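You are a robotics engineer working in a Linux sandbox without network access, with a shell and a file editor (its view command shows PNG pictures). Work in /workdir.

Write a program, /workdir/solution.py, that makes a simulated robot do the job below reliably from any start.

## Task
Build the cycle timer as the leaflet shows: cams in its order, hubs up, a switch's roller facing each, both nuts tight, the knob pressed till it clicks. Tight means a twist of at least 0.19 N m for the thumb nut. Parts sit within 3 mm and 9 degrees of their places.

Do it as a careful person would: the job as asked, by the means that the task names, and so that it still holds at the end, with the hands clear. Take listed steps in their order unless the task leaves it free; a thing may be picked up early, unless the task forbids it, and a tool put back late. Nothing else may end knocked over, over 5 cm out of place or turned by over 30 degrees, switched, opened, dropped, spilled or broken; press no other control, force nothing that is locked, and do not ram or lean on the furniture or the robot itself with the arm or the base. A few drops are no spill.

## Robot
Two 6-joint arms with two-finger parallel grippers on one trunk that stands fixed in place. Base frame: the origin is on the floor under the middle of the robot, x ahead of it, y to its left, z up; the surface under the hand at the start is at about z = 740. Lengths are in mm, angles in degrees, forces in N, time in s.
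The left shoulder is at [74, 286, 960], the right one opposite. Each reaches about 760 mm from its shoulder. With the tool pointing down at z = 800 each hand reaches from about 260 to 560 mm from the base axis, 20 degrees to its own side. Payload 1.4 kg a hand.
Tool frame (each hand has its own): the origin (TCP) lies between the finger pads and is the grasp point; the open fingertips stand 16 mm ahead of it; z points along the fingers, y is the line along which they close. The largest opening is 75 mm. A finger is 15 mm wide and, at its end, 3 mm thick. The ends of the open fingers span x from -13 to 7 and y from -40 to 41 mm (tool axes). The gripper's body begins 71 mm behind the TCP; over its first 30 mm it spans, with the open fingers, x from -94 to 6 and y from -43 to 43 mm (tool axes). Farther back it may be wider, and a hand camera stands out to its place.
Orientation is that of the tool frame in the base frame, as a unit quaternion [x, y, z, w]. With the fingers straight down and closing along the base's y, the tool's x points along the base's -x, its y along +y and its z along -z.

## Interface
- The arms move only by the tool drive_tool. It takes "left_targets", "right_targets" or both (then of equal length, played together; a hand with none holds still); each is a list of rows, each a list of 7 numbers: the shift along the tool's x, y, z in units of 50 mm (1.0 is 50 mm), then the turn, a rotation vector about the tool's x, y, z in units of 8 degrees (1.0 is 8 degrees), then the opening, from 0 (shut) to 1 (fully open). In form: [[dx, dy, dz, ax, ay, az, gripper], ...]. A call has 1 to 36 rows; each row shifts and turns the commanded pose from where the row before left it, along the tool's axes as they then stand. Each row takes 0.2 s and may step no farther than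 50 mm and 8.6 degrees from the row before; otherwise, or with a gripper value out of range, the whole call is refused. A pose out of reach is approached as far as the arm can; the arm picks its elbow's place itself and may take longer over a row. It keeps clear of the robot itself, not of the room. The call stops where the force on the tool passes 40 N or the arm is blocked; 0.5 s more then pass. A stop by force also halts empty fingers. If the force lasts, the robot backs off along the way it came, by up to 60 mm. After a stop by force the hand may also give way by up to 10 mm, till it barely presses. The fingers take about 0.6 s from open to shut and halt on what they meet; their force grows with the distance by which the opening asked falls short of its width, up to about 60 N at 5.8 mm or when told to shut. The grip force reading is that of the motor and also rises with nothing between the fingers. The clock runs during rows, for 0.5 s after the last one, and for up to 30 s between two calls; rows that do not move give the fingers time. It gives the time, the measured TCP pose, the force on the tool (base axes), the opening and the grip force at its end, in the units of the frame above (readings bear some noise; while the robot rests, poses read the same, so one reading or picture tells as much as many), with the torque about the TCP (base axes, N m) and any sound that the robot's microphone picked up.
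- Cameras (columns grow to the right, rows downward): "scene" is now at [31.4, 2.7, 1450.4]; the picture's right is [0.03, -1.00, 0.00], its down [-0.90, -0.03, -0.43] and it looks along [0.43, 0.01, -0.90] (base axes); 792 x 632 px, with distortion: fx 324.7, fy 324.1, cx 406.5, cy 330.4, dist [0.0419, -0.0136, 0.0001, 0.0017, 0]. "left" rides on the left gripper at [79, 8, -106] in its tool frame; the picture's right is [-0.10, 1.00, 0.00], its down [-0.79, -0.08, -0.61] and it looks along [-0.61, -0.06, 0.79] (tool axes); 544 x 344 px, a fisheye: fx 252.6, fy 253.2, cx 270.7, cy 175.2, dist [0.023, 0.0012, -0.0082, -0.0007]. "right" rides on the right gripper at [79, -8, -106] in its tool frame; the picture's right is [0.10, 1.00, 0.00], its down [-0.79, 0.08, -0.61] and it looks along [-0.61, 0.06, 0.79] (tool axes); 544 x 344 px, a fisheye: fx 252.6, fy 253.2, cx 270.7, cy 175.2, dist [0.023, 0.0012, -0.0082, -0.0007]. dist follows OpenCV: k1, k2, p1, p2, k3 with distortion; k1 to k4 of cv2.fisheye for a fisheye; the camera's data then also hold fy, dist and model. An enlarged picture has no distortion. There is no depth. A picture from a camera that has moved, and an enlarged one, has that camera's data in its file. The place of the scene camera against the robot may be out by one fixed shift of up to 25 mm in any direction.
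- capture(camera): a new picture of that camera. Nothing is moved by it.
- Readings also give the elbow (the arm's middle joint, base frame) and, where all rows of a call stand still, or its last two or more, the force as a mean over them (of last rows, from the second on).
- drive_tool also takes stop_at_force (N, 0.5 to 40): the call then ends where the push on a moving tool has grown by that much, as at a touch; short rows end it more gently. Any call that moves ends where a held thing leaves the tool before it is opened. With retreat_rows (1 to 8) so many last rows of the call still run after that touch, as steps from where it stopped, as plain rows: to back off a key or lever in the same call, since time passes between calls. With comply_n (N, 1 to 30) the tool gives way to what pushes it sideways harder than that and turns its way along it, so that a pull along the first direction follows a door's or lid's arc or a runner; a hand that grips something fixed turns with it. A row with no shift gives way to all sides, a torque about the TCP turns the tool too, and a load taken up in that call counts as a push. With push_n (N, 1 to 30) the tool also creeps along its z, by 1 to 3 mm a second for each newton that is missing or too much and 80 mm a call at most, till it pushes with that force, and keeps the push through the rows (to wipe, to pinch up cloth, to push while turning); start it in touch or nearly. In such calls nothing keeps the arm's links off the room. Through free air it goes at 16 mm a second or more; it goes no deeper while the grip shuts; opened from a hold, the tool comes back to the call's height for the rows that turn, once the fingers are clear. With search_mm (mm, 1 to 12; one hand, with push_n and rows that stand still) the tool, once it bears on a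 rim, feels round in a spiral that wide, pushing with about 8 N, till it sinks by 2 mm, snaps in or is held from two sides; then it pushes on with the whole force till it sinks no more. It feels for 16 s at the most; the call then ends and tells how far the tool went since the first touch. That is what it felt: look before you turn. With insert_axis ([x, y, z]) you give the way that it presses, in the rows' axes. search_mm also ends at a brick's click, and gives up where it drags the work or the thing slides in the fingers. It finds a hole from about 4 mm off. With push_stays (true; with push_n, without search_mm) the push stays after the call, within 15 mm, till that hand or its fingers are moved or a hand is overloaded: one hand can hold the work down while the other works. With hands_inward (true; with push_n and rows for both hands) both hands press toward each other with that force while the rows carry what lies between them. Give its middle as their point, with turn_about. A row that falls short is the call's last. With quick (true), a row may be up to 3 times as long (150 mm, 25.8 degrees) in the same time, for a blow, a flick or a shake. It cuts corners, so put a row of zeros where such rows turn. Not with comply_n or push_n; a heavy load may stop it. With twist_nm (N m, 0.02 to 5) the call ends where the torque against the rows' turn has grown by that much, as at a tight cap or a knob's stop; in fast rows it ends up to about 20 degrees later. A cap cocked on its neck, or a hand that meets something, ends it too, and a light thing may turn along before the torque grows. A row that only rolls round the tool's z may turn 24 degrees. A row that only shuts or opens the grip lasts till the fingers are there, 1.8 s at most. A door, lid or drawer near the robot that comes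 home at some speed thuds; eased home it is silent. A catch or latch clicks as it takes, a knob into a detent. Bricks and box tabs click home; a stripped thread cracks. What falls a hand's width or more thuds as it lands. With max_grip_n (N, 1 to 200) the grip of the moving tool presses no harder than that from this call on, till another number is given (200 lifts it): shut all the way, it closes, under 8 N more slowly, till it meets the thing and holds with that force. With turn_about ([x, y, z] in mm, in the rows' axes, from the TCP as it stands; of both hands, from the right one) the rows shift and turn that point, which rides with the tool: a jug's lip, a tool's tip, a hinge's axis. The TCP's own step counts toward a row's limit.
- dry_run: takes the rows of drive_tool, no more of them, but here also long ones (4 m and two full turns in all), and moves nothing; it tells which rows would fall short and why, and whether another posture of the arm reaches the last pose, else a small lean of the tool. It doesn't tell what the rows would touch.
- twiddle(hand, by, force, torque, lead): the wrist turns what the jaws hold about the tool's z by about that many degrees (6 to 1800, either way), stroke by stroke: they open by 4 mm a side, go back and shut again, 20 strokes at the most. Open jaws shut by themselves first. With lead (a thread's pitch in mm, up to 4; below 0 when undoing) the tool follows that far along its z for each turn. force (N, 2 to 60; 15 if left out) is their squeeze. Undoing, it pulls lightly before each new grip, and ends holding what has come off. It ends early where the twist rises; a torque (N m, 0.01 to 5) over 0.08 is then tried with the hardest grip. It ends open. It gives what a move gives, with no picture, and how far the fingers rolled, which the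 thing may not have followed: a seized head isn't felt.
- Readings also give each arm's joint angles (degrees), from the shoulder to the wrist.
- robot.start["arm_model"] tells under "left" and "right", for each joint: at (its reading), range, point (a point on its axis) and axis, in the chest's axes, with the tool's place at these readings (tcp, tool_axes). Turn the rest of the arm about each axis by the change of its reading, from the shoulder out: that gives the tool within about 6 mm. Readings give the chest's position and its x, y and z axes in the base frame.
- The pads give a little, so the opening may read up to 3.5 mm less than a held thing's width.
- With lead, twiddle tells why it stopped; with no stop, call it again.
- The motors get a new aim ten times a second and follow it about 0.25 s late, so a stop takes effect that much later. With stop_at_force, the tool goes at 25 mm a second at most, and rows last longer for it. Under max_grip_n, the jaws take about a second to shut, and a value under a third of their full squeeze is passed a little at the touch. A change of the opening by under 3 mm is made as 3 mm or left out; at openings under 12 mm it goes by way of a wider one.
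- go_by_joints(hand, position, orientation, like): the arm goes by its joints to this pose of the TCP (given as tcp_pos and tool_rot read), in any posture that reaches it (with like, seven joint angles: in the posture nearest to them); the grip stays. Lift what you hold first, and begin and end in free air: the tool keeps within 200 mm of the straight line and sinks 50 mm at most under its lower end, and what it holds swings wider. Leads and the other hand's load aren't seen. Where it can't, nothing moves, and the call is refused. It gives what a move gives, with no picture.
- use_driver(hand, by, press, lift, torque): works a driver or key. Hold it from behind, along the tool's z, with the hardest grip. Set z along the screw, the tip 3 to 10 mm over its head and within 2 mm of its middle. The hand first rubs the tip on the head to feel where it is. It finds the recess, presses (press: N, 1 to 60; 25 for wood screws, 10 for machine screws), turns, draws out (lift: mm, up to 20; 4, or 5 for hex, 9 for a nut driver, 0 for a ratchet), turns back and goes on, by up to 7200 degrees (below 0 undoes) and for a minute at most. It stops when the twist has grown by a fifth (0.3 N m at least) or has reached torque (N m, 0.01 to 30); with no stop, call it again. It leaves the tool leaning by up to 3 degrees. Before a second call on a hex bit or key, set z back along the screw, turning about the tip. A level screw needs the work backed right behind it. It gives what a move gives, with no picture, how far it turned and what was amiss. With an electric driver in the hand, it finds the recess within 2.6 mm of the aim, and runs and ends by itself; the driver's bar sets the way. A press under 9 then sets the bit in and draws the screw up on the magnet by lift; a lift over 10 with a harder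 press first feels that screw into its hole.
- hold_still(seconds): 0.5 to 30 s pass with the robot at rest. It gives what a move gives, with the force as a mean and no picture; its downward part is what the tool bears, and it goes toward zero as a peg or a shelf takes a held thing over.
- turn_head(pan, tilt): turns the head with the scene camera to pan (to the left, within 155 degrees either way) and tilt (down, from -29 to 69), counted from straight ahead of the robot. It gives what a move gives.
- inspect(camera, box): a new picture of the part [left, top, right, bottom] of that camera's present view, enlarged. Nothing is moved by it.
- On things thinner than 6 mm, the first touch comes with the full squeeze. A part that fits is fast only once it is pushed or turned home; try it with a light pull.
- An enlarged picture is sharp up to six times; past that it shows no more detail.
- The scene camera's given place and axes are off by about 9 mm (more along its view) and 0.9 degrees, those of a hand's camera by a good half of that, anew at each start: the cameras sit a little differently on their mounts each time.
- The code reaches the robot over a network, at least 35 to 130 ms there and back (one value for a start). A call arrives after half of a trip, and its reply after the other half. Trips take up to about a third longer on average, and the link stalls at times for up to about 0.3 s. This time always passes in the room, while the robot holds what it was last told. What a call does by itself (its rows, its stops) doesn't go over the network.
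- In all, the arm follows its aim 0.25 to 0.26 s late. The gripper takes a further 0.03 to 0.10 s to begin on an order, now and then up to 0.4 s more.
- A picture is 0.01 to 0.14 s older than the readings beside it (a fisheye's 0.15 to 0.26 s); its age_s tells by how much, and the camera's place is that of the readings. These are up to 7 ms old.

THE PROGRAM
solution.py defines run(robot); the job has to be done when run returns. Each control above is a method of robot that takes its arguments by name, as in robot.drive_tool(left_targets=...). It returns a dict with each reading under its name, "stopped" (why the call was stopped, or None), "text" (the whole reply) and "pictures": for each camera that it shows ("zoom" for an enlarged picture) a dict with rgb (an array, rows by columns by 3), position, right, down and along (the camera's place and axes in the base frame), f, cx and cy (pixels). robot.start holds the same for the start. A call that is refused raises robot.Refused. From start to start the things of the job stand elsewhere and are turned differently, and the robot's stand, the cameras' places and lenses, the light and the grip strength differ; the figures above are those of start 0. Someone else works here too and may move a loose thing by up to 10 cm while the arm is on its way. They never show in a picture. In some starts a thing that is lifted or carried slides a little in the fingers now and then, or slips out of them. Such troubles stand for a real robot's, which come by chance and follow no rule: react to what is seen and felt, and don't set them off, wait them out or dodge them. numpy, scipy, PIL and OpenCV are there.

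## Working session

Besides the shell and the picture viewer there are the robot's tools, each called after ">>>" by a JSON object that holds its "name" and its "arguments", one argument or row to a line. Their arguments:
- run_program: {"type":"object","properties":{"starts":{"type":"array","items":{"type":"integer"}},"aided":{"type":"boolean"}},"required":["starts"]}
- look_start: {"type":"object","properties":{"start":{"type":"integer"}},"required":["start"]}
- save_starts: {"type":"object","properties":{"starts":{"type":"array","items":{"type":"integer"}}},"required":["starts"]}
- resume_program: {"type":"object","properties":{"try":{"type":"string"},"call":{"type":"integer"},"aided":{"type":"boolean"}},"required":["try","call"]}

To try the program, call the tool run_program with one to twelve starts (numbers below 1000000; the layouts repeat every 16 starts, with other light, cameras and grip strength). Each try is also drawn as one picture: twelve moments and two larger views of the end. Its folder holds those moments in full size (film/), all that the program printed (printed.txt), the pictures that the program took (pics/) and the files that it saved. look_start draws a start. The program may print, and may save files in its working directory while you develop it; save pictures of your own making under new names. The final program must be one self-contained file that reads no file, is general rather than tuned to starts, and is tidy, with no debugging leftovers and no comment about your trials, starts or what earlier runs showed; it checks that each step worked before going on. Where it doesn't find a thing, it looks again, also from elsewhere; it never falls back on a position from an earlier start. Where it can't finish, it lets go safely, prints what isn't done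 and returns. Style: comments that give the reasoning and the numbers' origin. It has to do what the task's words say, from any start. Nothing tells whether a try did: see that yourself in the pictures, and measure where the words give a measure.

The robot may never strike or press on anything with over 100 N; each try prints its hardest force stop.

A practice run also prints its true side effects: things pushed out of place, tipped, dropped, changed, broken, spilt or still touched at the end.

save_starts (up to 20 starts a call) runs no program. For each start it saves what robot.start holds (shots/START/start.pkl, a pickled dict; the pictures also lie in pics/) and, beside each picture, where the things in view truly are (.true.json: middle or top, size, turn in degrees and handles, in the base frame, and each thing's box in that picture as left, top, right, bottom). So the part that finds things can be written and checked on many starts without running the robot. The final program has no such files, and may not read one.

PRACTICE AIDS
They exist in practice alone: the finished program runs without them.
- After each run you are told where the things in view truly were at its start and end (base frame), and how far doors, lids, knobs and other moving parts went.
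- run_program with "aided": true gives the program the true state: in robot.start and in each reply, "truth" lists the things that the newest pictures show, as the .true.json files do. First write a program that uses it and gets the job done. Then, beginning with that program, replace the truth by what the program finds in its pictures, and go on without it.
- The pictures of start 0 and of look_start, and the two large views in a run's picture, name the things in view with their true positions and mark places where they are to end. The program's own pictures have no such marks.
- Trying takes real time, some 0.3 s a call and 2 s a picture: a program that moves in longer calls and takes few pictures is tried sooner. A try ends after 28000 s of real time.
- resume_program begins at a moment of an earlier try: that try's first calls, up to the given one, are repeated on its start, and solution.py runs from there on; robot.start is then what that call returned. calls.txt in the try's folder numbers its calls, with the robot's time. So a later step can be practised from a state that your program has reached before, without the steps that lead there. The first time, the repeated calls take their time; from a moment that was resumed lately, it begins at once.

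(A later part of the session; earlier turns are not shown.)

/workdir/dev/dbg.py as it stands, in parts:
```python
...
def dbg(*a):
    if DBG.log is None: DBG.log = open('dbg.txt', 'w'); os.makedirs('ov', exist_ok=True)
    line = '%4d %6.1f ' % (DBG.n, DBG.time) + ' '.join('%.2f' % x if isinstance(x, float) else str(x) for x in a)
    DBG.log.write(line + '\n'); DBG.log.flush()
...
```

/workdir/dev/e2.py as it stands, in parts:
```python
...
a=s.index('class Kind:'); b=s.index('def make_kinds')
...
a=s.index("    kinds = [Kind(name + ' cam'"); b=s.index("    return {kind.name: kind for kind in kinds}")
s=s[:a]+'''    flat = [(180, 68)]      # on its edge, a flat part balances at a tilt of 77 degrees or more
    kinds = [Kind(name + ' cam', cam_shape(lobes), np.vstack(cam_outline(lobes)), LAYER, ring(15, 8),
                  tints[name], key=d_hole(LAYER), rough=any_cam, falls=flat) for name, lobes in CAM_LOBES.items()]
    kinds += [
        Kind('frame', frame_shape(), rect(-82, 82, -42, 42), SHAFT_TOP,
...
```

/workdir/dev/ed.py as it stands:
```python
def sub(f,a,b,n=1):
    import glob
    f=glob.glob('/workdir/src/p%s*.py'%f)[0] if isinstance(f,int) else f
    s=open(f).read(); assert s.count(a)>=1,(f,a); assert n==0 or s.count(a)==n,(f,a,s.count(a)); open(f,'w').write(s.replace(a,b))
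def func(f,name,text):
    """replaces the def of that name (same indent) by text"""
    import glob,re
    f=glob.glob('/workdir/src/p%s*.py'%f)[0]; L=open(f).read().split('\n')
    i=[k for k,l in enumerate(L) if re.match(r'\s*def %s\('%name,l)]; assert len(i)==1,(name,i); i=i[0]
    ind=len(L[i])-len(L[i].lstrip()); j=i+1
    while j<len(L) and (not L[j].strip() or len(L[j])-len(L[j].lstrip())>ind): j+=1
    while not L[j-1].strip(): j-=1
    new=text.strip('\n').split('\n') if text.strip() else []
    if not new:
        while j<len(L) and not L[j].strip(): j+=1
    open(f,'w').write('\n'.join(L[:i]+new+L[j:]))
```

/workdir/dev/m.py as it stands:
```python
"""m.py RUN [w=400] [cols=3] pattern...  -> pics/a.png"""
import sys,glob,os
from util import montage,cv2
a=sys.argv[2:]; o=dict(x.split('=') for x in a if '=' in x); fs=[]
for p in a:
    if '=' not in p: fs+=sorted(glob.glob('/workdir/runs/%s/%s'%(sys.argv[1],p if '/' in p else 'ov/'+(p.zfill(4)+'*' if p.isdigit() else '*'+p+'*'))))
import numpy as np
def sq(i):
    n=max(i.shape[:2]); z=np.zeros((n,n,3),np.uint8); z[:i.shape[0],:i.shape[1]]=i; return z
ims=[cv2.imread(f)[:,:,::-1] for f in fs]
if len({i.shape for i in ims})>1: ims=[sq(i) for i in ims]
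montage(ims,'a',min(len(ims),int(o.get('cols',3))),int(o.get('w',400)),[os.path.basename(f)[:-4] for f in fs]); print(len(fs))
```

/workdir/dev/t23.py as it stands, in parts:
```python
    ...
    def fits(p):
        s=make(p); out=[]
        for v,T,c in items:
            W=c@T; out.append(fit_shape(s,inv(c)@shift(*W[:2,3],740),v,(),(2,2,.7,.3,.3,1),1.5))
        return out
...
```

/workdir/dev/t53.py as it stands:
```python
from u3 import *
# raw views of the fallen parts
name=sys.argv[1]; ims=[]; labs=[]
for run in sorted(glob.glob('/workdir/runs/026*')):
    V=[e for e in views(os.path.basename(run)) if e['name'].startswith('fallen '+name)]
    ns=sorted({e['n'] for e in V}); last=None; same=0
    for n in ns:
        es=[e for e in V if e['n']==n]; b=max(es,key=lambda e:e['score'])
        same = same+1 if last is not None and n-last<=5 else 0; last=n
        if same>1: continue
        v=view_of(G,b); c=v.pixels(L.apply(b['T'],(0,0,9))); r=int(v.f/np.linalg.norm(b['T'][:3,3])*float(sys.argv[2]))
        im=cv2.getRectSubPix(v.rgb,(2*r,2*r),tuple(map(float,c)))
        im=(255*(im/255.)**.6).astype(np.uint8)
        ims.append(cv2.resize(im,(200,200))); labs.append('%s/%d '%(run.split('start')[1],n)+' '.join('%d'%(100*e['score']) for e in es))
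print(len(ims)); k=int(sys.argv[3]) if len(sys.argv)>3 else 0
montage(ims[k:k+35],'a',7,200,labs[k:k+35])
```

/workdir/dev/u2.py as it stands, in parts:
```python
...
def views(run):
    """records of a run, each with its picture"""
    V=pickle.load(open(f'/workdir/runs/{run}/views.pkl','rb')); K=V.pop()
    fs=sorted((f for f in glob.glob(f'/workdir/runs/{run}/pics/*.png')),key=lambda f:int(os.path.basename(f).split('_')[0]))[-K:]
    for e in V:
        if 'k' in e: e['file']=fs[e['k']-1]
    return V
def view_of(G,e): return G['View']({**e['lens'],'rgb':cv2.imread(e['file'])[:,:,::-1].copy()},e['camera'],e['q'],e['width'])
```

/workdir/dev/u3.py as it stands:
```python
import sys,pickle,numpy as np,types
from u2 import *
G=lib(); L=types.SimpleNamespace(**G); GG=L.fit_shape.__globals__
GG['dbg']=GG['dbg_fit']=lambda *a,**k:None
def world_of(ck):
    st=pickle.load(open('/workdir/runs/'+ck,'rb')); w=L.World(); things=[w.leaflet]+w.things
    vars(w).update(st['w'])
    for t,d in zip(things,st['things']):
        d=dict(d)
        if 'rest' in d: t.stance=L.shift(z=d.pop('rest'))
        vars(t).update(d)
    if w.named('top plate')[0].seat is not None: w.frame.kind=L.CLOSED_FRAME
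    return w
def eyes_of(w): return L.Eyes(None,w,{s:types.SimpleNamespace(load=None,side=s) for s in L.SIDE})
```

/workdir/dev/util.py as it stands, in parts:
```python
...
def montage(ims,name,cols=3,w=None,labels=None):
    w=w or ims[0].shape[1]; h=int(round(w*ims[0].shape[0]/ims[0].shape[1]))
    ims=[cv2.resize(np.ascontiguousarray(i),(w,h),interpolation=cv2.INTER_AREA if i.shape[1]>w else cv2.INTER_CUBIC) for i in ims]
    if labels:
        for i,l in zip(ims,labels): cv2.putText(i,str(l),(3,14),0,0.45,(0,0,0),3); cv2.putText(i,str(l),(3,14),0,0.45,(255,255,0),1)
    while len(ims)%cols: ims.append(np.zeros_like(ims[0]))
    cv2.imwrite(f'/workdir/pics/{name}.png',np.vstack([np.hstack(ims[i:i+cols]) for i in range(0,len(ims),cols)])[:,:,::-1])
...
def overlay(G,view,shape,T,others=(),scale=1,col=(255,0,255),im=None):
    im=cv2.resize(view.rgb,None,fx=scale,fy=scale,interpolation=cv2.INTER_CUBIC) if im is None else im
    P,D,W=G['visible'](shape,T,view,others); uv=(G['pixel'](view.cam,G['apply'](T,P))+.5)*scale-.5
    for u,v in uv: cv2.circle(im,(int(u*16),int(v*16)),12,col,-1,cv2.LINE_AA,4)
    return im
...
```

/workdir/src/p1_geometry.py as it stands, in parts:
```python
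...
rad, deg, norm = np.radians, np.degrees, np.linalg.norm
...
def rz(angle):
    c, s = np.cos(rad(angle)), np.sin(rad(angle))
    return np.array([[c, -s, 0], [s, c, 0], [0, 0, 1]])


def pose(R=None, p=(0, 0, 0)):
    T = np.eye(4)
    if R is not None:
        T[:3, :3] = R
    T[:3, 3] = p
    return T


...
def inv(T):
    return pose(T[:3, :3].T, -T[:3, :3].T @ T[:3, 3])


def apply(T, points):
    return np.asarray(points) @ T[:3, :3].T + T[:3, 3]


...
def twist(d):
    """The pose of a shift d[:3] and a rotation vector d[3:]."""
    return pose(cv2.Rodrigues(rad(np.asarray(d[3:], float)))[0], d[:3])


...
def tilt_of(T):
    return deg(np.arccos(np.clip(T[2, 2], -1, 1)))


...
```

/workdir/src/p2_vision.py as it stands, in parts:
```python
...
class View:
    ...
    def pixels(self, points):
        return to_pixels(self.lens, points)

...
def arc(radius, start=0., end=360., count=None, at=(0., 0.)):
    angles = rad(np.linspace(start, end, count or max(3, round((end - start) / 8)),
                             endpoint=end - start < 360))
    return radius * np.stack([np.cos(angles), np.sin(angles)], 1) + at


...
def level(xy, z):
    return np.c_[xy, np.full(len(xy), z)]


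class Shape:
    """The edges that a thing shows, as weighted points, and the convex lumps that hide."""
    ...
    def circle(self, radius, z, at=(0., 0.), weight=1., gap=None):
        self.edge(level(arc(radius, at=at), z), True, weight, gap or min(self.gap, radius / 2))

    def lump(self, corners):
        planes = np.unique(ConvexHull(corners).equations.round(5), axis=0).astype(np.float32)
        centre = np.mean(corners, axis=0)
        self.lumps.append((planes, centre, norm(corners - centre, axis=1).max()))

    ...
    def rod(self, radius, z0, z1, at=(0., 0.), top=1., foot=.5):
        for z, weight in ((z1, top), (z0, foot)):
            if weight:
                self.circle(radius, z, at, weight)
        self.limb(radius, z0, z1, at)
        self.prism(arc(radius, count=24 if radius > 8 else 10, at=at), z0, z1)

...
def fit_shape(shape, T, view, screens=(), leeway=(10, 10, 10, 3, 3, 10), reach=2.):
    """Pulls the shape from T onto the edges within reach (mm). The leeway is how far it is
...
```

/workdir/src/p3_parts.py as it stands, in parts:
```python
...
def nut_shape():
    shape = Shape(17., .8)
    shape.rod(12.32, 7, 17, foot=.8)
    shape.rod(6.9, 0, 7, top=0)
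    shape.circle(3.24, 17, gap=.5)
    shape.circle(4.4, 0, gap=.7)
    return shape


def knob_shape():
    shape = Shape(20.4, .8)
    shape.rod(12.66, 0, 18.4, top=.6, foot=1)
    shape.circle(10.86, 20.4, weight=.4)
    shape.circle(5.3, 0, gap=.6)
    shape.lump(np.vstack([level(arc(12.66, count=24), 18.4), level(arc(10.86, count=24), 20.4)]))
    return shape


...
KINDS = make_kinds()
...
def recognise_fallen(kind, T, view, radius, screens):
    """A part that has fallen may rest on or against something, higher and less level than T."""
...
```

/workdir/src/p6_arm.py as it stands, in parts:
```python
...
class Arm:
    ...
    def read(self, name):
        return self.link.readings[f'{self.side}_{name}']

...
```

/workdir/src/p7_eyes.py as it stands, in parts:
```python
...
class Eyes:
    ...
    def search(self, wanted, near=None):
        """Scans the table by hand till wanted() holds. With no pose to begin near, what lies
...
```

View /workdir/pics/b.png

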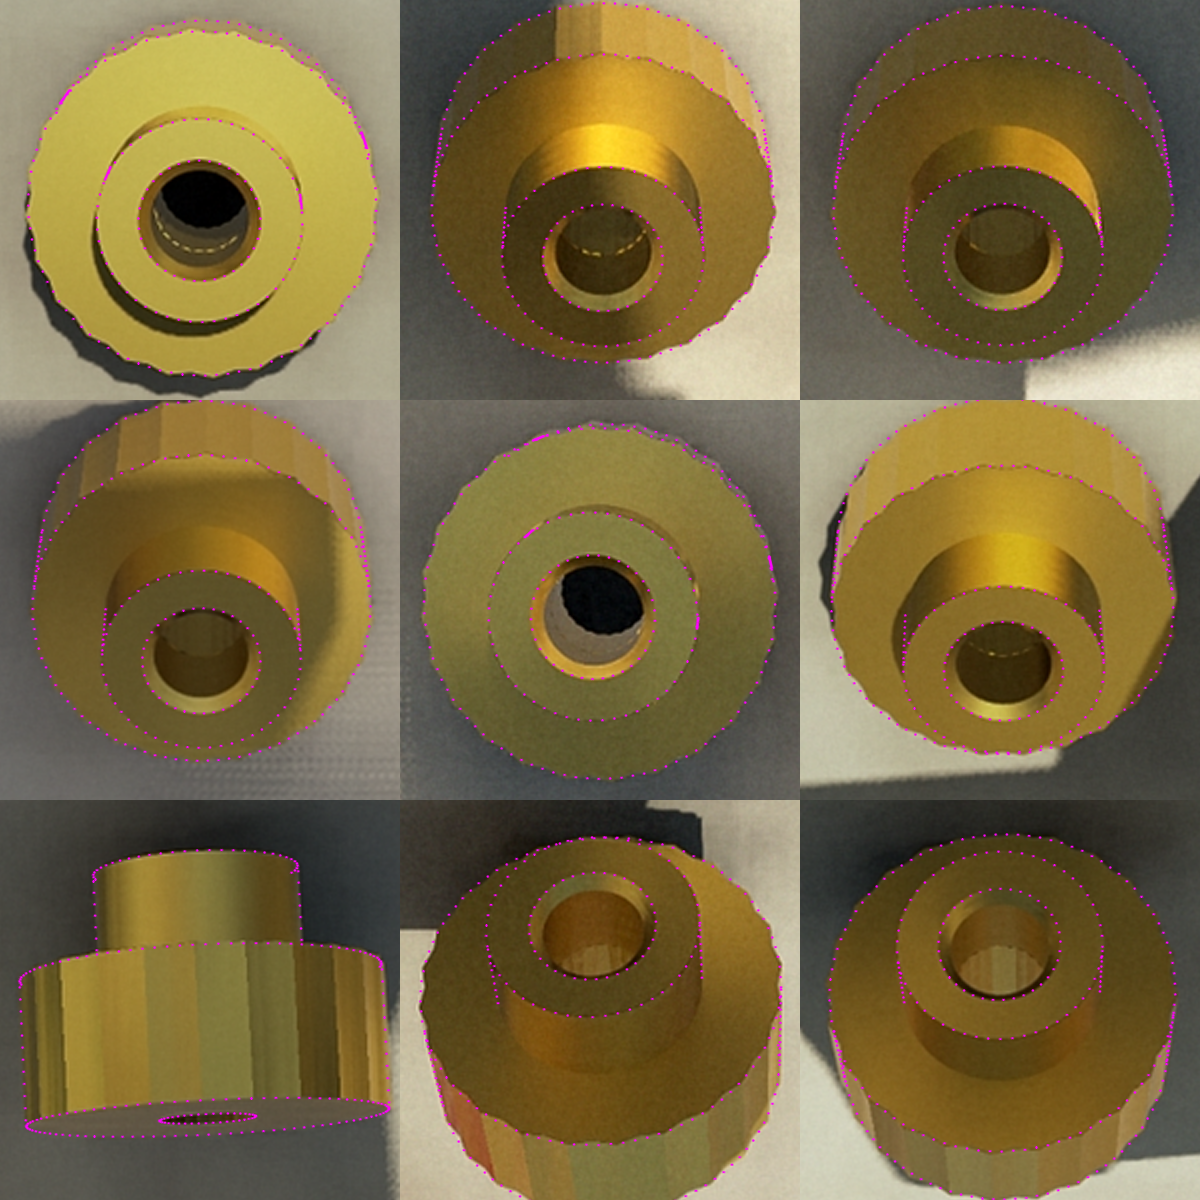

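View /workdir/pics/a.png

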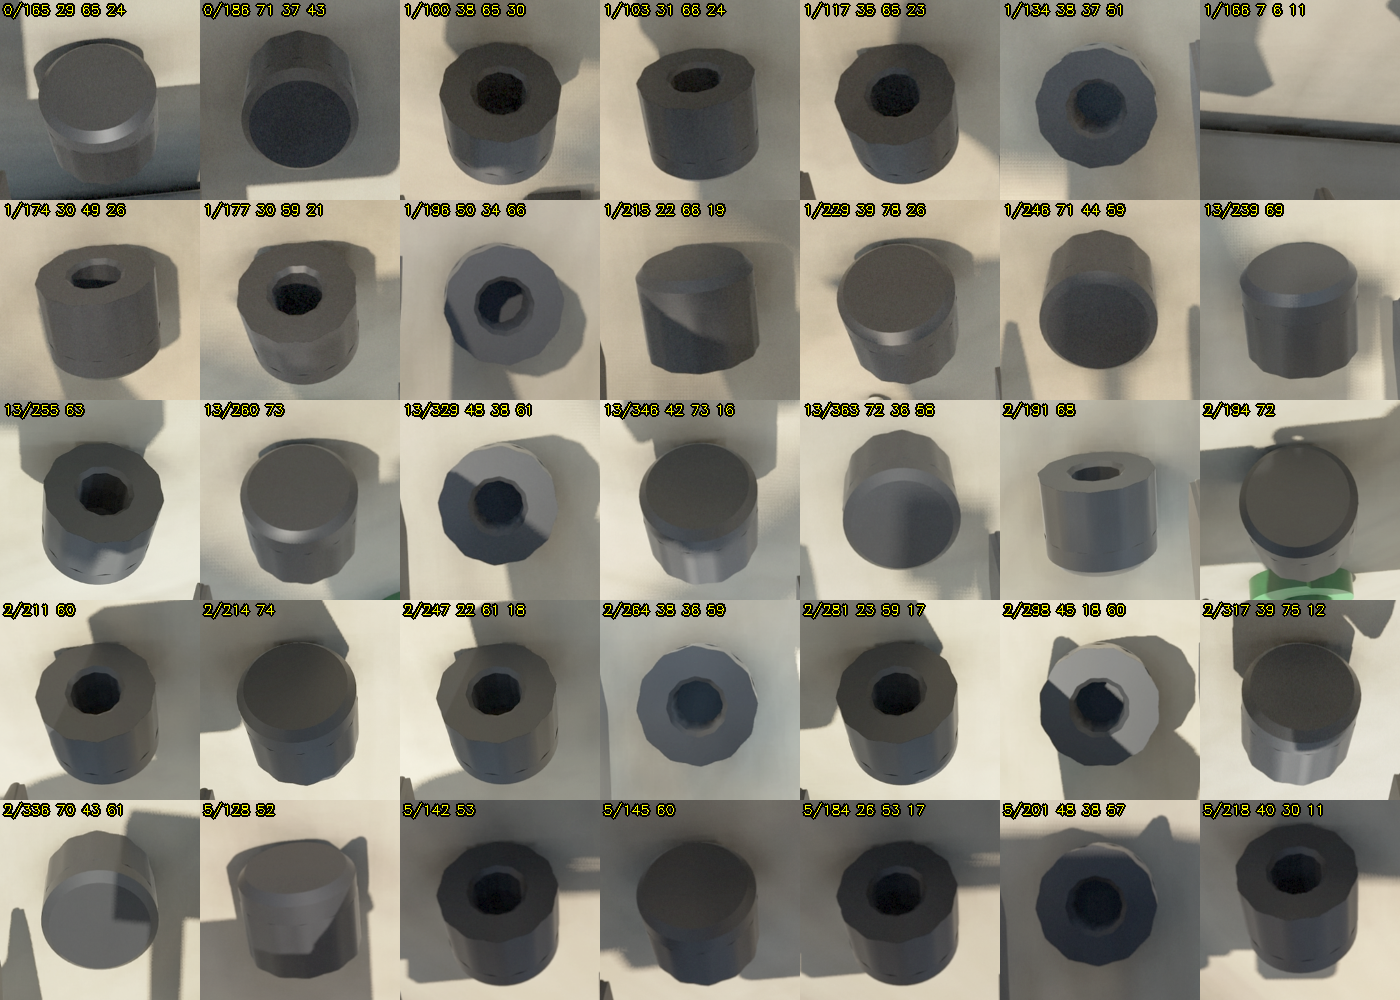

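```bash
cd /workdir/dev; cat > t55.py <<'E'
from u3 import *
cases=[('1',134),('1',196),('13',329),('2',264),('2',298),('5',201)]
D=[]
up=L.KINDS['knob']
for s,n in cases:
    es=[e for e in views('026_start'+s) if e['n']==n and e['name'].startswith('fallen')]
    e=es[-1]; v=view_of(G,e); D.append((v,e['T']@up.lies[2].lie))
def mk(p):
    s=L.Shape(20.4,.8); s.rod(p['R'],0,18.4,top=.6,foot=1); s.circle(10.86,20.4,weight=.4); s.circle(p['c'],0,gap=.6); s.lump(np.vstack([L.level(L.arc(12.66, count=24), 18.4), L.level(L.arc(10.86, count=24), 20.4)])); return s
for c in np.arange(4.8,7.3,.15):
    s=mk(dict(R=12.66,c=c)); r=np.array([L.fit_shape(s,T,v,(),(3,3,5,2,2,3),1.).score for v,T in D]); print('%.2f'%c,r,r.mean().round(2))
E
python3 t55.py; python3 t53.py switch 36;  cp ../pics/a.png ../pics/b.png; python3 m.py 026_start13 cols=4 w=350 87 95 100
```

```text
4.80 [0.44 0.46 0.48 0.48 0.47 0.46] 0.47
4.95 [0.46 0.46 0.47 0.45 0.47 0.45] 0.46
5.10 [0.51 0.53 0.54 0.48 0.5  0.49] 0.51
5.25 [0.52 0.64 0.61 0.56 0.59 0.55] 0.58
5.40 [0.53 0.65 0.59 0.59 0.6  0.57] 0.59
5.55 [0.45 0.53 0.52 0.52 0.5  0.53] 0.51
5.70 [0.44 0.49 0.42 0.47 0.45 0.47] 0.45
5.85 [0.39 0.42 0.4  0.4  0.41 0.42] 0.41
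6.00 [0.38 0.43 0.46 0.4  0.44 0.42] 0.42
6.15 [0.46 0.54 0.53 0.49 0.5  0.49] 0.5
6.30 [0.58 0.67 0.6  0.61 0.62 0.59] 0.61
6.45 [0.59 0.65 0.61 0.63 0.62 0.63] 0.62
6.60 [0.49 0.51 0.5  0.51 0.48 0.51] 0.5
6.75 [0.38 0.41 0.41 0.39 0.39 0.42] 0.4
6.90 [0.37 0.4  0.38 0.37 0.37 0.39] 0.38
7.05 [0.38 0.4  0.38 0.37 0.37 0.39] 0.38
7.20 [0.36 0.4  0.38 0.37 0.37 0.39] 0.38
2
6
```

View /workdir/pics/b.png

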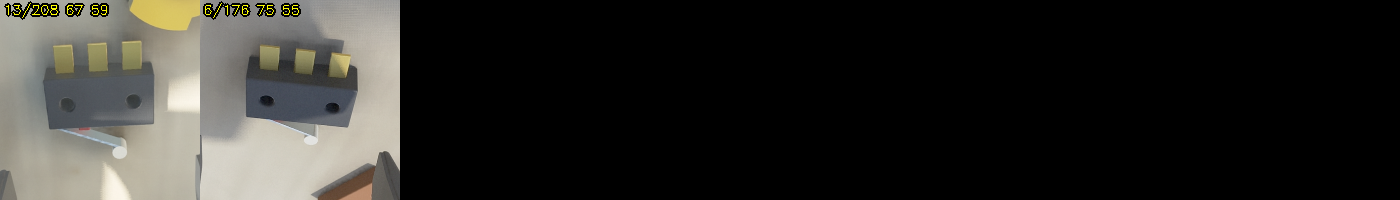

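View /workdir/pics/a.png

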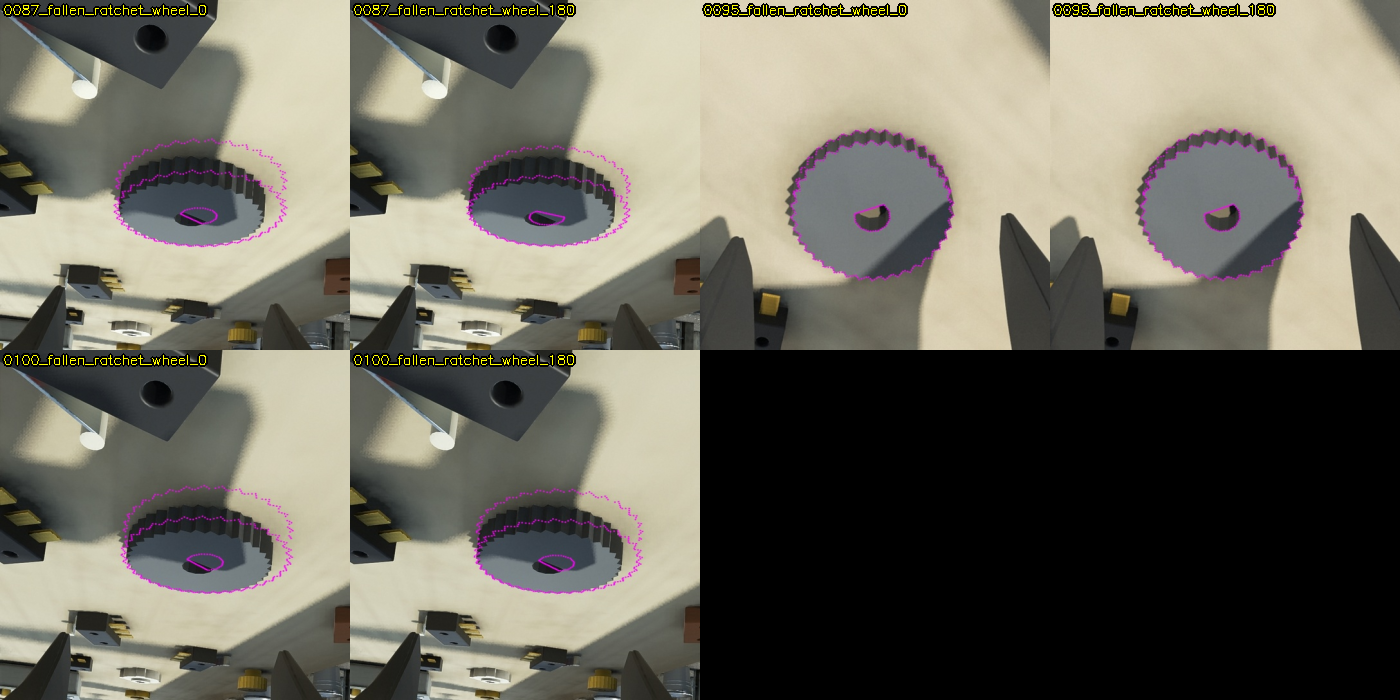

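```bash
cd /workdir; sed -n '/ 94 /,/ 103 /p' runs/026_start0/dbg.txt | cut -c1-330; grep -h "TRUTH switch" runs/023*/dbg.txt | cut -c1-250; grep -h " plan " runs/024*/dbg.txt | grep -oE "\(-?[0-9]+, -?[0-9]+\)" | sort | uniq -c | sort -rn | tr '\n' ' '; grep -hE "plan switch|put down switch" runs/026_start{13,6}/dbg.txt | cut -c1-150; ls runs/026_start0/film
```

```text
  94  183.4 fit load blue cam score 0.55 n 261 [ 0.47 -2.03 -0.6   1.13  0.31 -0.12]
  94  183.4 put down blue cam [220.83 116.99 822.57] tilt 65 [43. 66. 80. 53. 73. 74.]
  95  184.5 route (0, 9, 10, 10) 0.00
  97  192.3 STOPPED drive_tool stopped in row 7 (right hand): the arm was blocked (forearm on something outside); the commanded pose is now the measured one | time: 192.3 left_tcp_pos: [39.8, 514.6, 1037.2] left_tool_rot: [0.735, -0.672, -0.068, -0.061] left_force: [0.2, 1.2, 1.3] left_ft_torque: [-0.02, 0.0, 0.0] left_width: 75
  98  193.4 TEXT drive_tool heard: thud
  99  194.6 STOPPED drive_tool stopped in row 4 (right hand): the arm was blocked (forearm on something outside); the commanded pose is now the measured one | time: 194.6 left_tcp_pos: [40.2, 514.6, 1037.0] left_tool_rot: [0.735, -0.672, -0.068, -0.061] left_force: [0.2, -0.3, -0.2] left_ft_torque: [0.04, 0.01, 0.03] left_width:
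  99  194.6 TROUBLE the right arm was stopped: stopped in row 4 (right hand): the arm was blocked (forearm on something outside); the commanded pose is now the measured one 
 101  196.3 RECOVER blue cam
 102  197.1 route (0, 4, 8, 8) 0.00
 104  203.2 route (0, 0, 1, 1) 0.00
 106  207.6 fit spot blue cam score 0.71 n 235 0.65 [336.07  60.08 738.37] 108.92 lie 180
 106  207.6 plan blue cam left cost 140.0 180 (44, 0) [335.7   60.31] None
 107  210.5 route (0, 0, 5, 5) 0.00
 109  212.7 fit fallen blue cam 0 score 0.50 n 311 [ -0.87  -3.17   2.75   0.41  -0.28 120.14]
 109  212.7 fit fallen blue cam 180 score 0.72 n 229 [-0.95 -3.14 -0.28  0.39  0.2   0.07]
 109  212.7 JUDGED blue cam lie 180 rest 0 lean 0 [336.  60.] TRUTH [([343.0, 59.0, 745.0], 180)]
 111  217.5 settle [ 0.04 -0.    0.03  0.24  0.21 -0.19] droop [0.  0.  0.2 0.  0.  0. ] at [-32.  26. 142. -28. -27.  35.]
 112  219.0 stroke 2.03 [ 0.02  0.92 -0.01 -0.06 -0.29 -0.02] aim 2.01 [-4.1, 4.8, 10.1]
 112  219.0 pick off [ 0.41 -0.44 -0.37  0.1   0.07 -0.31]
 113  220.8 grip 36.00 37.24 46.90
 115  222.4 fit load blue cam score 0.72 n 195 [ 6.45 -0.16  0.42  0.61 -0.84 -0.3 ]
 115  222.4 put down blue cam [262.24 120.33 822.36] tilt 66 [  0.  44. 136.  24. -68. -57.]
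 116  223.5 route (0, 3, 10, 10) 0.00
 121  236.3 route (0, 0, 9, 9) 0.00
 123  240.5 fit spot blue cam score 0.84 n 322 0.82 [266.78 166.66 738.24] -94.64 lie 0
 123  240.5 plan blue cam right cost 10.0 195 (20, 0) [266.64 166.66] None
 124  243.1 route (0, 0, 4, 4) 0.00
 126  248.2 route (0, 0, 5, 1) 0.00
 128  255.1 fit fallen blue cam 0 score 0.69 n 323 [-3.06  0.97  4.99 -0.41  1.7   0.46]
 128  255.1 fit fallen blue cam 180 score 0.55 n 240 [  -3.18    0.94    2.14   -1.03    0.19 -119.55]
 128  255.1 JUDGED blue cam lie 0 rest 5 lean 2 [267. 167.] TRUTH [([272.0, 166.0, 745.0], 0)]
 130  260.0 settle [-0.03  0.01 -0.22  0.03 -0.08  0.26] droop [-0.03  0.11  0.14  0.02  0.   -0.1 ] at [ 64.  57.  68.  37.  14. -31.]
 131  261.5 stroke 0.76 [ 0.11  0.62 -0.02 -0.24 -0.01 -0.1 ] aim 0.92 [-0.7, -1.8, 2.2]
 131  261.5 pick off [-2.84 -1.01 -0.94  0.34 -0.37 -0.03]
 132  262.9 grip 35.60 37.25 47.40
 134  264.2 fit load blue cam score 0.63 n 273 [-0.79 -0.37  0.86 -0.2   1.95  0.28]
 134  264.2 RECOVERED blue cam
 134  264.2 put down blue cam [265.   165.   739.08] tilt 0 [ 64.  60.  65.  43.  16. -45.]
 135  265.4 route (0, 0, 7, 7) 0.00
 139  272.2 UPSET knob
 139  272.2 plan knob left cost 28.5 90 (-28, 0) [349.98 317.71] None
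 140  273.8 route (0, 2, 7, 7) 0.00
 142  282.0 route (0, 0, 7, 1) 0.00
 144  285.4 fit measure knob score 0.81 n 205 misfit 0.53 spread [ 3.74  3.11  1.72  0.37  0.55 16.33]
 144  285.4 learn knob left score 0.81 surprise 2.0 [-6.67 -2.15  1.53  0.1  -0.11 -0.18]
 146  289.5 settle [ 0.05  0.07  0.02 -0.27 -0.09  0.19] droop [ 0.01 -0.    0.21  0.09  0.07 -0.07] at [ 25.  37. 121.  31. -27. -57.]
 147  291.1 stroke 2.37 [-0.02  1.54 -0.1   0.06  0.02  0.01] aim 1.71 [-1.3, 1.5, 4.5]
 147  291.1 pick off [-0.73 -0.08  1.18  0.02  0.08  0.16]
 148  292.6 grip 24.80 25.33 47.20
 150  294.2 fit load knob score 0.77 n 176 [ 0.05  0.95 -0.4   0.88 -0.82 -0.11]
 150  294.2 put down knob [381.41 -50.48 752.45] tilt 109 [-59.  63.  63.  60.  40. -97.]
 151  295.2 route (0, 2, 14, 10) 0.00
 155  305.7 RECOVER knob
 156  306.5 route (0, 4, 6, 6) 0.00
 158  313.2 route (0, 0, 1, 1) 0.00
 160  317.6 fit spot knob score 0.58 n 248 0.49 [375.51 -61.64 740.73] -140.22 lie 90
 160  317.6 plan knob left cost 12.0 180 (30, 0) [375.58 -61.57] None
 161  319.9 route (0, 0, 3, 3) 0.00
 163  325.1 route (0, 0, 3, 1) 0.00
 165  331.7 fit fallen knob 0 score 0.29 n 252 [-2.75 -0.04  1.73  0.04 -0.09  0.26]
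 165  331.7 fit fallen knob 90 score 0.66 n 279 [ 1.56  0.11  3.13 -0.16 -0.58 -0.19]
 165  331.7 fit fallen knob 180 score 0.24 n 275 [-1.54 -0.03  0.74 -0.02 -0.07 -0.07]
 165  331.7 JUDGED knob lie 90 rest 0 lean 0 [376. -62.] TRUTH []
 167  337.1 settle [-0.06  0.05  0.24 -0.44 -0.16  0.14] droop [ 0.03  0.03  0.22 -0.01  0.04 -0.  ] at [-55.  59.  66.  55.  28. -90.]
 168  338.7 stroke 1.54 [ 0.06  0.38 -0.25  0.26 -0.14 -0.  ] aim 2.01 [-1.0, 0.9, 3.7]
 168  338.7 pick off [-0.22 -1.67 -2.43  0.4   0.34 -0.11]
 169  340.3 grip 24.70 25.29 47.10
 171  341.6 fit load knob score 0.64 n 201 [ 4.32 -0.26  2.14 -0.12 -0.8  -0.29]
 171  341.6 put down knob [369.11 -70.12 749.45] tilt 27 [-68.  59.  81.  37.  32.  97.]
 172  343.0 route (0, 1, 6, 6) 0.00
 177  355.0 route (0, 2, 9, 9) 0.00
 179  363.4 route (0, 0, 1, 1) 0.00
 181  367.6 fit spot knob score 0.70 n 281 0.64 [359.02 -77.82 740.41] -0.00 lie 0
 181  367.6 plan knob left cost 1.7 210 (0, 0) [358.99 -77.85] None
 182  370.7 route (0, 0, 4, 4) 0.00
 184  375.7 route (0, 0, 3, 1) 0.00
 186  383.3 fit fallen knob 0 score 0.71 n 279 [ 0.88  1.06  2.89 -0.21  0.4   0.2 ]
 186  383.3 fit fallen knob 90 score 0.37 n 294 [  3.78   0.65  -1.15   0.35  -0.2  124.  ]
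 186  383.3 fit fallen knob 180 score 0.43 n 248 [ 0.4   0.88 -0.67  0.03 -0.06  0.4 ]
 186  383.3 JUDGED knob lie 0 rest 0 lean 0 [359. -78.] TRUTH []
 188  388.1 settle [-0.15  0.01 -0.1   0.33 -0.08 -0.08] droop [ 0.01  0.04  0.3  -0.16 -0.01  0.05] at [-57.  57.  70.  50.  -1.  98.]
 189  389.6 stroke 1.51 [-0.    0.53 -0.16  0.04 -0.1   0.  ] aim 1.84 [-1.4, 1.0, 3.7]
 189  389.6 pick off [-1.78  0.82 -2.45 -0.09 -0.17  0.08]
 190  391.0 grip 24.50 25.33 47.40
 192  392.4 fit load knob score 0.64 n 167 [ 1.95  1.02  2.72 -0.2   0.4   0.04]
 192  392.4 RECOVERED knob
 192  392.4 put down knob [355.  -75.  740.5] tilt 0 [-47.  61.  65.  52.  -2. -72.]
 193  393.4 route (0, 0, 7, 7) 0.00
 197  404.3 LEAVING NoneType: None

 198  405.1 route (0, 2, 6, 6) 0.00
 199  411.6 END steps left 0 real 775 cpu 56 
 199  411.6 state [ 0.26  0.83 -1.18  2.59  1.41 -4.77 -0.64  0.84  3.73  0.85 -1.23] [ 1.15  0.79  1.33 -0.1  -2.22 -3.3  -0.97 -1.32  0.67  0.01  0.32] [ 11.23  11.91   5.12   0.22  -0.55   0.6  740.5 ]
 102  162.9 TRUTH switch [([574.0, 98.0, 745.0], 163.0, 0), ([391.0, 62.0, 745.0], -123.0, 0), ([293.0, 103.0, 745.0], 161.0, 0)]
 210  327.4 TRUTH switch []
 128  178.1 TRUTH switch [([403.0, -12.0, 745.0], -61.0, 0), ([432.0, 43.0, 748.0], -61.0, 0)]
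    186 (0, 0)      37 (10, 0)      19 (-10, 0)      13 (38, 0)      13 (-20, 0)      12 (20, 0)       6 (38, -5)       5 (0, -5)       4 (30, 0)       3 (38, 5)       3 (-28, 0)       2 (38, -9)       2 (0, 14)       2 (-10, -9)       1 (20, -9)       1 (10, 5)       1 (0, 5)       1 (0, -14)       1 (-10, 5)       1 (-10, -5)  178  309.7 plan switch right cost 129.3 180 (44, 0) [344.64  90.84] None
 183  320.8 plan switch right cost 128.9 180 (44, 0) [315.54  59.17] None
 186  323.7 plan switch left cost 130.8 180 (44, 0) [299.01  37.42] None
 197  346.7 put down switch [216.64 176.26 817.75] tilt 67 [ 18.  48. 137.  44. -56. -32.]
 205  367.2 plan switch left cost 12.0 180 (0, 0) [228.36 259.85] None
 214  380.7 put down switch [235.   210.   740.07] tilt 0 [-38.  13. 146.  18.  -2.  44.]
 154  273.8 plan switch right cost 128.9 180 (44, 0) [402.29 -18.97] None
 165  295.9 put down switch [ 508.72 -175.98  814.53] tilt 67 [-9. 59. 93. 24. 71. 98.]
 173  314.4 plan switch right cost 8.7 180 (20, 0) [ 468.77 -232.08] None
 182  329.4 put down switch [ 505.   -210.    738.15] tilt 0 [  9.  49.  85.  38.  21. -66.]
00_0s.png
01_9s.png
02_34s.png
03_60s.png
04_86s.png
05_114s.png
06_138s.png
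07_176s.png
08_230s.png
09_287s.png
10_337s.png
11_412s.png
```

View /workdir/runs/026_start0/film.png

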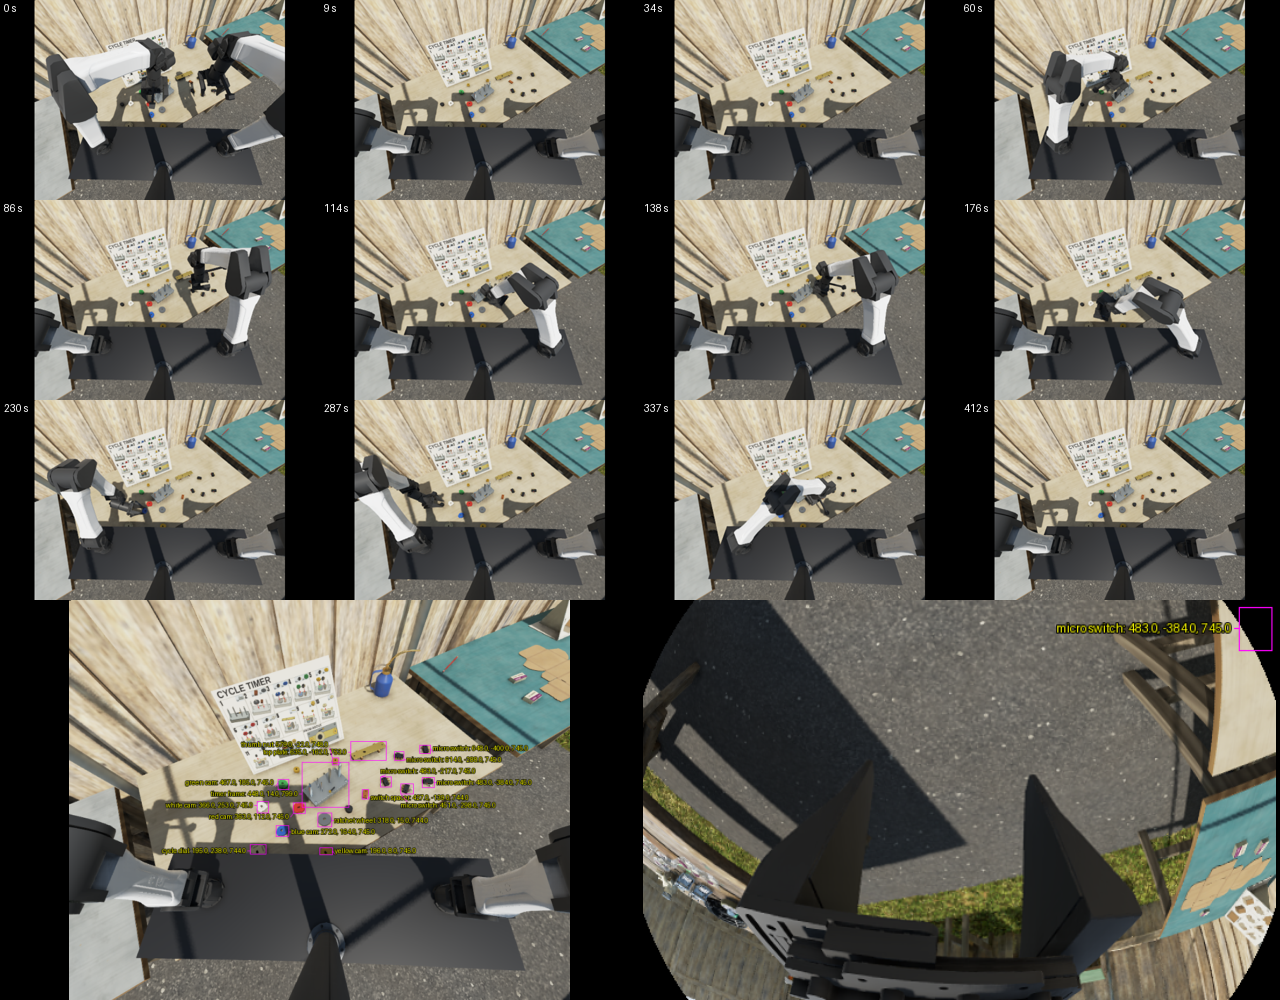

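```bash
cd /workdir/dev; grep -n "circle(4.4\|circle(5.3\|(44, -33)" ../src/*.py; python3 - <<'E'
from ed import *
sub(3, """    shape.rod(6.9, 0, 7, top=0)
""", """    shape.rod(6.9, 0, 7, top=.5)
""")
sub(3, "shape.circle(4.4, 0, gap=.7)", "shape.circle(4.1, 0, gap=.5)")
sub(3, """    shape.circle(5.3, 0, gap=.6)
""", """    shape.circle(6.4, 0, gap=.5)
""")
E
cat > t56.py <<'E'
from u3 import *
import re
from multiprocessing import Pool
def job(a):
    run,n,name,e,d,truth=a
    v=view_of(G,e); exp=e['T']@L.inv(L.twist(d)); out=[]; fits=[]
    scr=[]
    for k in L.KINDS[name].lies:
        f=L.recognise_fallen(k,exp,v,18.,scr); fits.append((f,k))
        if k.grips_every==180 and k.repeats==360 and name in('knob','thumb nut'):
            fits.append((L.fit_shape(k.shape,f.T@L.pose(L.rz(180)),v,scr,(5,5,8,1.5,1.5,6),2.5),k))
    f,k=max(fits,key=lambda a:(a[0].score-.3)*a[0].count)
    im=overlay(G,v,k.shape,f.T); c=v.pixels(L.apply(f.T,(0,0,9))); r=int(v.f/np.linalg.norm(f.T[:3,3])*(k.radius+9))
    im=cv2.resize((255*(cv2.getRectSubPix(im,(2*r,2*r),tuple(map(float,c)))/255.)**.6).astype(np.uint8),(200,200),interpolation=cv2.INTER_AREA)
    return '%s/%d %-13s T%-4s -> %3.0f | '%(run.split('start')[1],n,name,truth,L.tilt_of(k.lie))+'  '.join('%.0f: %.2f %3.0f'%(L.tilt_of(k.lie),f.score,(f.score-.3)*f.count) for f,k in fits), im
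jobs=[]
for run in sorted(glob.glob('/workdir/runs/'+sys.argv[1]+'*')):
    run=os.path.basename(run); txt=open('/workdir/runs/%s/dbg.txt'%run).read().split('\n')
    V=[e for e in views(run) if e['name'].startswith('fallen ')]; last=None; same=0
    for n in sorted({e['n'] for e in V}):
        e=[e for e in V if e['n']==n][0]; name=e['name'][7:].rsplit(' ',1)[0]
        same = same+1 if last is not None and n-last<=5 else 0; last=n
        if same>1 or not re.search(sys.argv[2],name): continue
        ls=[l for l in txt if l.split()[:1]==[str(n)]]
        d=np.array(re.search(r'\[(.*)\]',[l for l in ls if 'fit fallen' in l][0]).group(1).split(),float)
        t=re.search(r'TRUTH.*\], (\d+)\)',' '.join(ls)); jobs.append((run,n,name,e,d,t.group(1) if t else '?'))
jobs.sort(key=lambda j:j[2])
R=Pool(2).map(job,jobs)
for r,_ in R: print(r)
montage([i for _,i in R][:56],'a',8,175,[r.split()[0]+' '+r.split('->')[1].split()[0] for r,_ in R][:56])
E
python3 t56.py 026 'knob'
```

```text
../src/p3_parts.py:131:    shape.circle(4.4, 0, gap=.7)
../src/p3_parts.py:139:    shape.circle(5.3, 0, gap=.6)
../src/p5_plan.py:33:    pitches = (0, 10, -10, 20, -20, 30, -28, 38) + (44, -33) * (kind is not kind.upright)
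0/165 knob          T?    ->  90 | 0: 0.30  -1  90: 0.66  99  90: 0.53  63  180: 0.29  -2
0/186 knob          T?    ->   0 | 0: 0.71 114  90: 0.40  31  90: 0.23 -16  180: 0.40  29
1/100 knob          T?    ->  90 | 0: 0.38  20  90: 0.65  98  90: 0.63  90  180: 0.20 -31
1/103 knob          T?    ->  90 | 0: 0.32   4  90: 0.69 116  90: 0.67  91  180: 0.24 -17
1/117 knob          T?    ->  90 | 0: 0.36  14  90: 0.65  99  90: 0.59  78  180: 0.23 -22
1/134 knob          T?    -> 180 | 0: 0.39  24  90: 0.25 -16  90: 0.22 -19  180: 0.60  78
1/166 knob          T?    ->  90 | 0: 0.07 -55  90: 0.09 -49  90: 0.25 -16  180: 0.12 -55
1/174 knob          T?    ->  90 | 0: 0.30   0  90: 0.64 103  90: 0.53  56  180: 0.25 -15
1/177 knob          T?    ->  90 | 0: 0.30   1  90: 0.59  81  90: 0.53  64  180: 0.15 -45
1/196 knob          T?    -> 180 | 0: 0.51  57  90: 0.35  16  90: 0.24 -15  180: 0.69 101
1/215 knob          T?    ->  90 | 0: 0.22 -22  90: 0.67  90  90: 0.30  -0  180: 0.20 -27
1/229 knob          T?    ->  90 | 0: 0.31   3  90: 0.79 136  90: 0.59  78  180: 0.23 -20
1/246 knob          T?    ->   0 | 0: 0.72 117  90: 0.41  34  90: 0.27  -7  180: 0.54  64
13/239 knob          T?    ->  90 | 0: 0.35  15  90: 0.70 100  90: 0.41  34  180: 0.19 -31
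13/255 knob          T?    ->  90 | 0: 0.27  -8  90: 0.64  93  90: 0.64  94  180: 0.14 -48
13/260 knob          T?    ->  90 | 0: 0.40  25  90: 0.73 121  90: 0.52  60  180: 0.16 -42
13/329 knob          T?    -> 180 | 0: 0.49  49  90: 0.48  58  90: 0.17 -30  180: 0.63  85
13/346 knob          T?    ->  90 | 0: 0.42  32  90: 0.73 120  90: 0.49  52  180: 0.14 -47
13/363 knob          T?    ->   0 | 0: 0.73 119  90: 0.41  36  90: 0.24 -16  180: 0.52  61
2/191 knob          T?    ->  90 | 0: 0.23 -18  90: 0.77 145  90: 0.59  71  180: 0.17 -37
2/194 knob          T?    ->  90 | 0: 0.16 -35  90: 0.73 118  90: 0.51  57  180: 0.19 -34
2/211 knob          T?    ->  90 | 0: 0.27  -7  90: 0.63  91  90: 0.63  91  180: 0.18 -37
2/214 knob          T?    ->  90 | 0: 0.34  11  90: 0.74 124  90: 0.52  59  180: 0.15 -45
2/247 knob          T?    ->  90 | 0: 0.23 -18  90: 0.64  92  90: 0.62  88  180: 0.17 -39
2/264 knob          T?    -> 180 | 0: 0.38  22  90: 0.37  22  90: 0.24 -14  180: 0.64  90
2/281 knob          T?    ->  90 | 0: 0.23 -16  90: 0.60  83  90: 0.58  77  180: 0.16 -41
2/298 knob          T?    -> 180 | 0: 0.46  42  90: 0.37  21  90: 0.17 -32  180: 0.64  90
2/317 knob          T?    ->  90 | 0: 0.40  25  90: 0.75 126  90: 0.57  74  180: 0.17 -40
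2/336 knob          T?    ->   0 | 0: 0.71 114  90: 0.46  50  90: 0.22 -19  180: 0.55  68
5/128 knob          T?    ->  90 | 0: 0.24 -16  90: 0.53  57  90: 0.26 -13  180: 0.20 -28
5/142 knob          T?    ->  90 | 0: 0.26  -9  90: 0.60  82  90: 0.54  67  180: 0.17 -39
5/145 knob          T?    ->  90 | 0: 0.28  -5  90: 0.60  85  90: 0.42  32  180: 0.17 -40
5/184 knob          T?    ->  90 | 0: 0.27  -8  90: 0.60  82  90: 0.53  64  180: 0.15 -43
5/201 knob          T?    -> 180 | 0: 0.48  49  90: 0.31   4  90: 0.21 -22  180: 0.60  77
5/218 knob          T?    ->   0 | 0: 0.40  28  90: 0.30   1  90: 0.36  12  180: 0.13 -51
5/221 knob          T?    ->  90 | 0: 0.20 -29  90: 0.63 104  90: 0.43  31  180: 0.17 -35
5/230 knob          T?    ->  90 | 0: 0.27  -7  90: 0.61  85  90: 0.57  74  180: 0.12 -52
5/247 knob          T?    -> 180 | 0: 0.49  50  90: 0.43  40  90: 0.22 -19  180: 0.60  62
5/264 knob          T?    ->  90 | 0: 0.28  -5  90: 0.61  85  90: 0.56  71  180: 0.14 -47
5/281 knob          T?    -> 180 | 0: 0.47  44  90: 0.48  56  90: 0.30  -0  180: 0.60  79
5/307 knob          T?    ->  90 | 0: 0.32   6  90: 0.68  96  90: 0.42  38  180: 0.18 -34
5/321 knob          T?    ->  90 | 0: 0.18 -31  90: 0.64  95  90: 0.47  45  180: 0.16 -40
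5/338 knob          T?    ->   0 | 0: 0.65  98  90: 0.35  15  90: 0.17 -32  180: 0.42  32
8/132 knob          T?    ->  90 | 0: 0.36  14  90: 0.75 125  90: 0.55  68  180: 0.16 -43
8/135 knob          T?    ->  90 | 0: 0.22 -20  90: 0.74 105  90: 0.45  47  180: 0.12 -47
8/152 knob          T?    -> 180 | 0: 0.46  44  90: 0.35  16  90: 0.20 -25  180: 0.61  82
8/169 knob          T?    ->  90 | 0: 0.33   8  90: 0.60  78  90: 0.56  76  180: 0.30   0
8/172 knob          T?    ->  90 | 0: 0.21 -24  90: 0.53  62  90: 0.51  60  180: 0.13 -49
8/191 knob          T?    -> 180 | 0: 0.48  48  90: 0.29  -2  90: 0.18 -30  180: 0.64  90
8/208 knob          T?    ->  90 | 0: 0.17 -33  90: 0.75 143  90: 0.58  66  180: 0.16 -43
8/211 knob          T?    ->  90 | 0: 0.32   6  90: 0.57  69  90: 0.56  77  180: 0.27  -9
```

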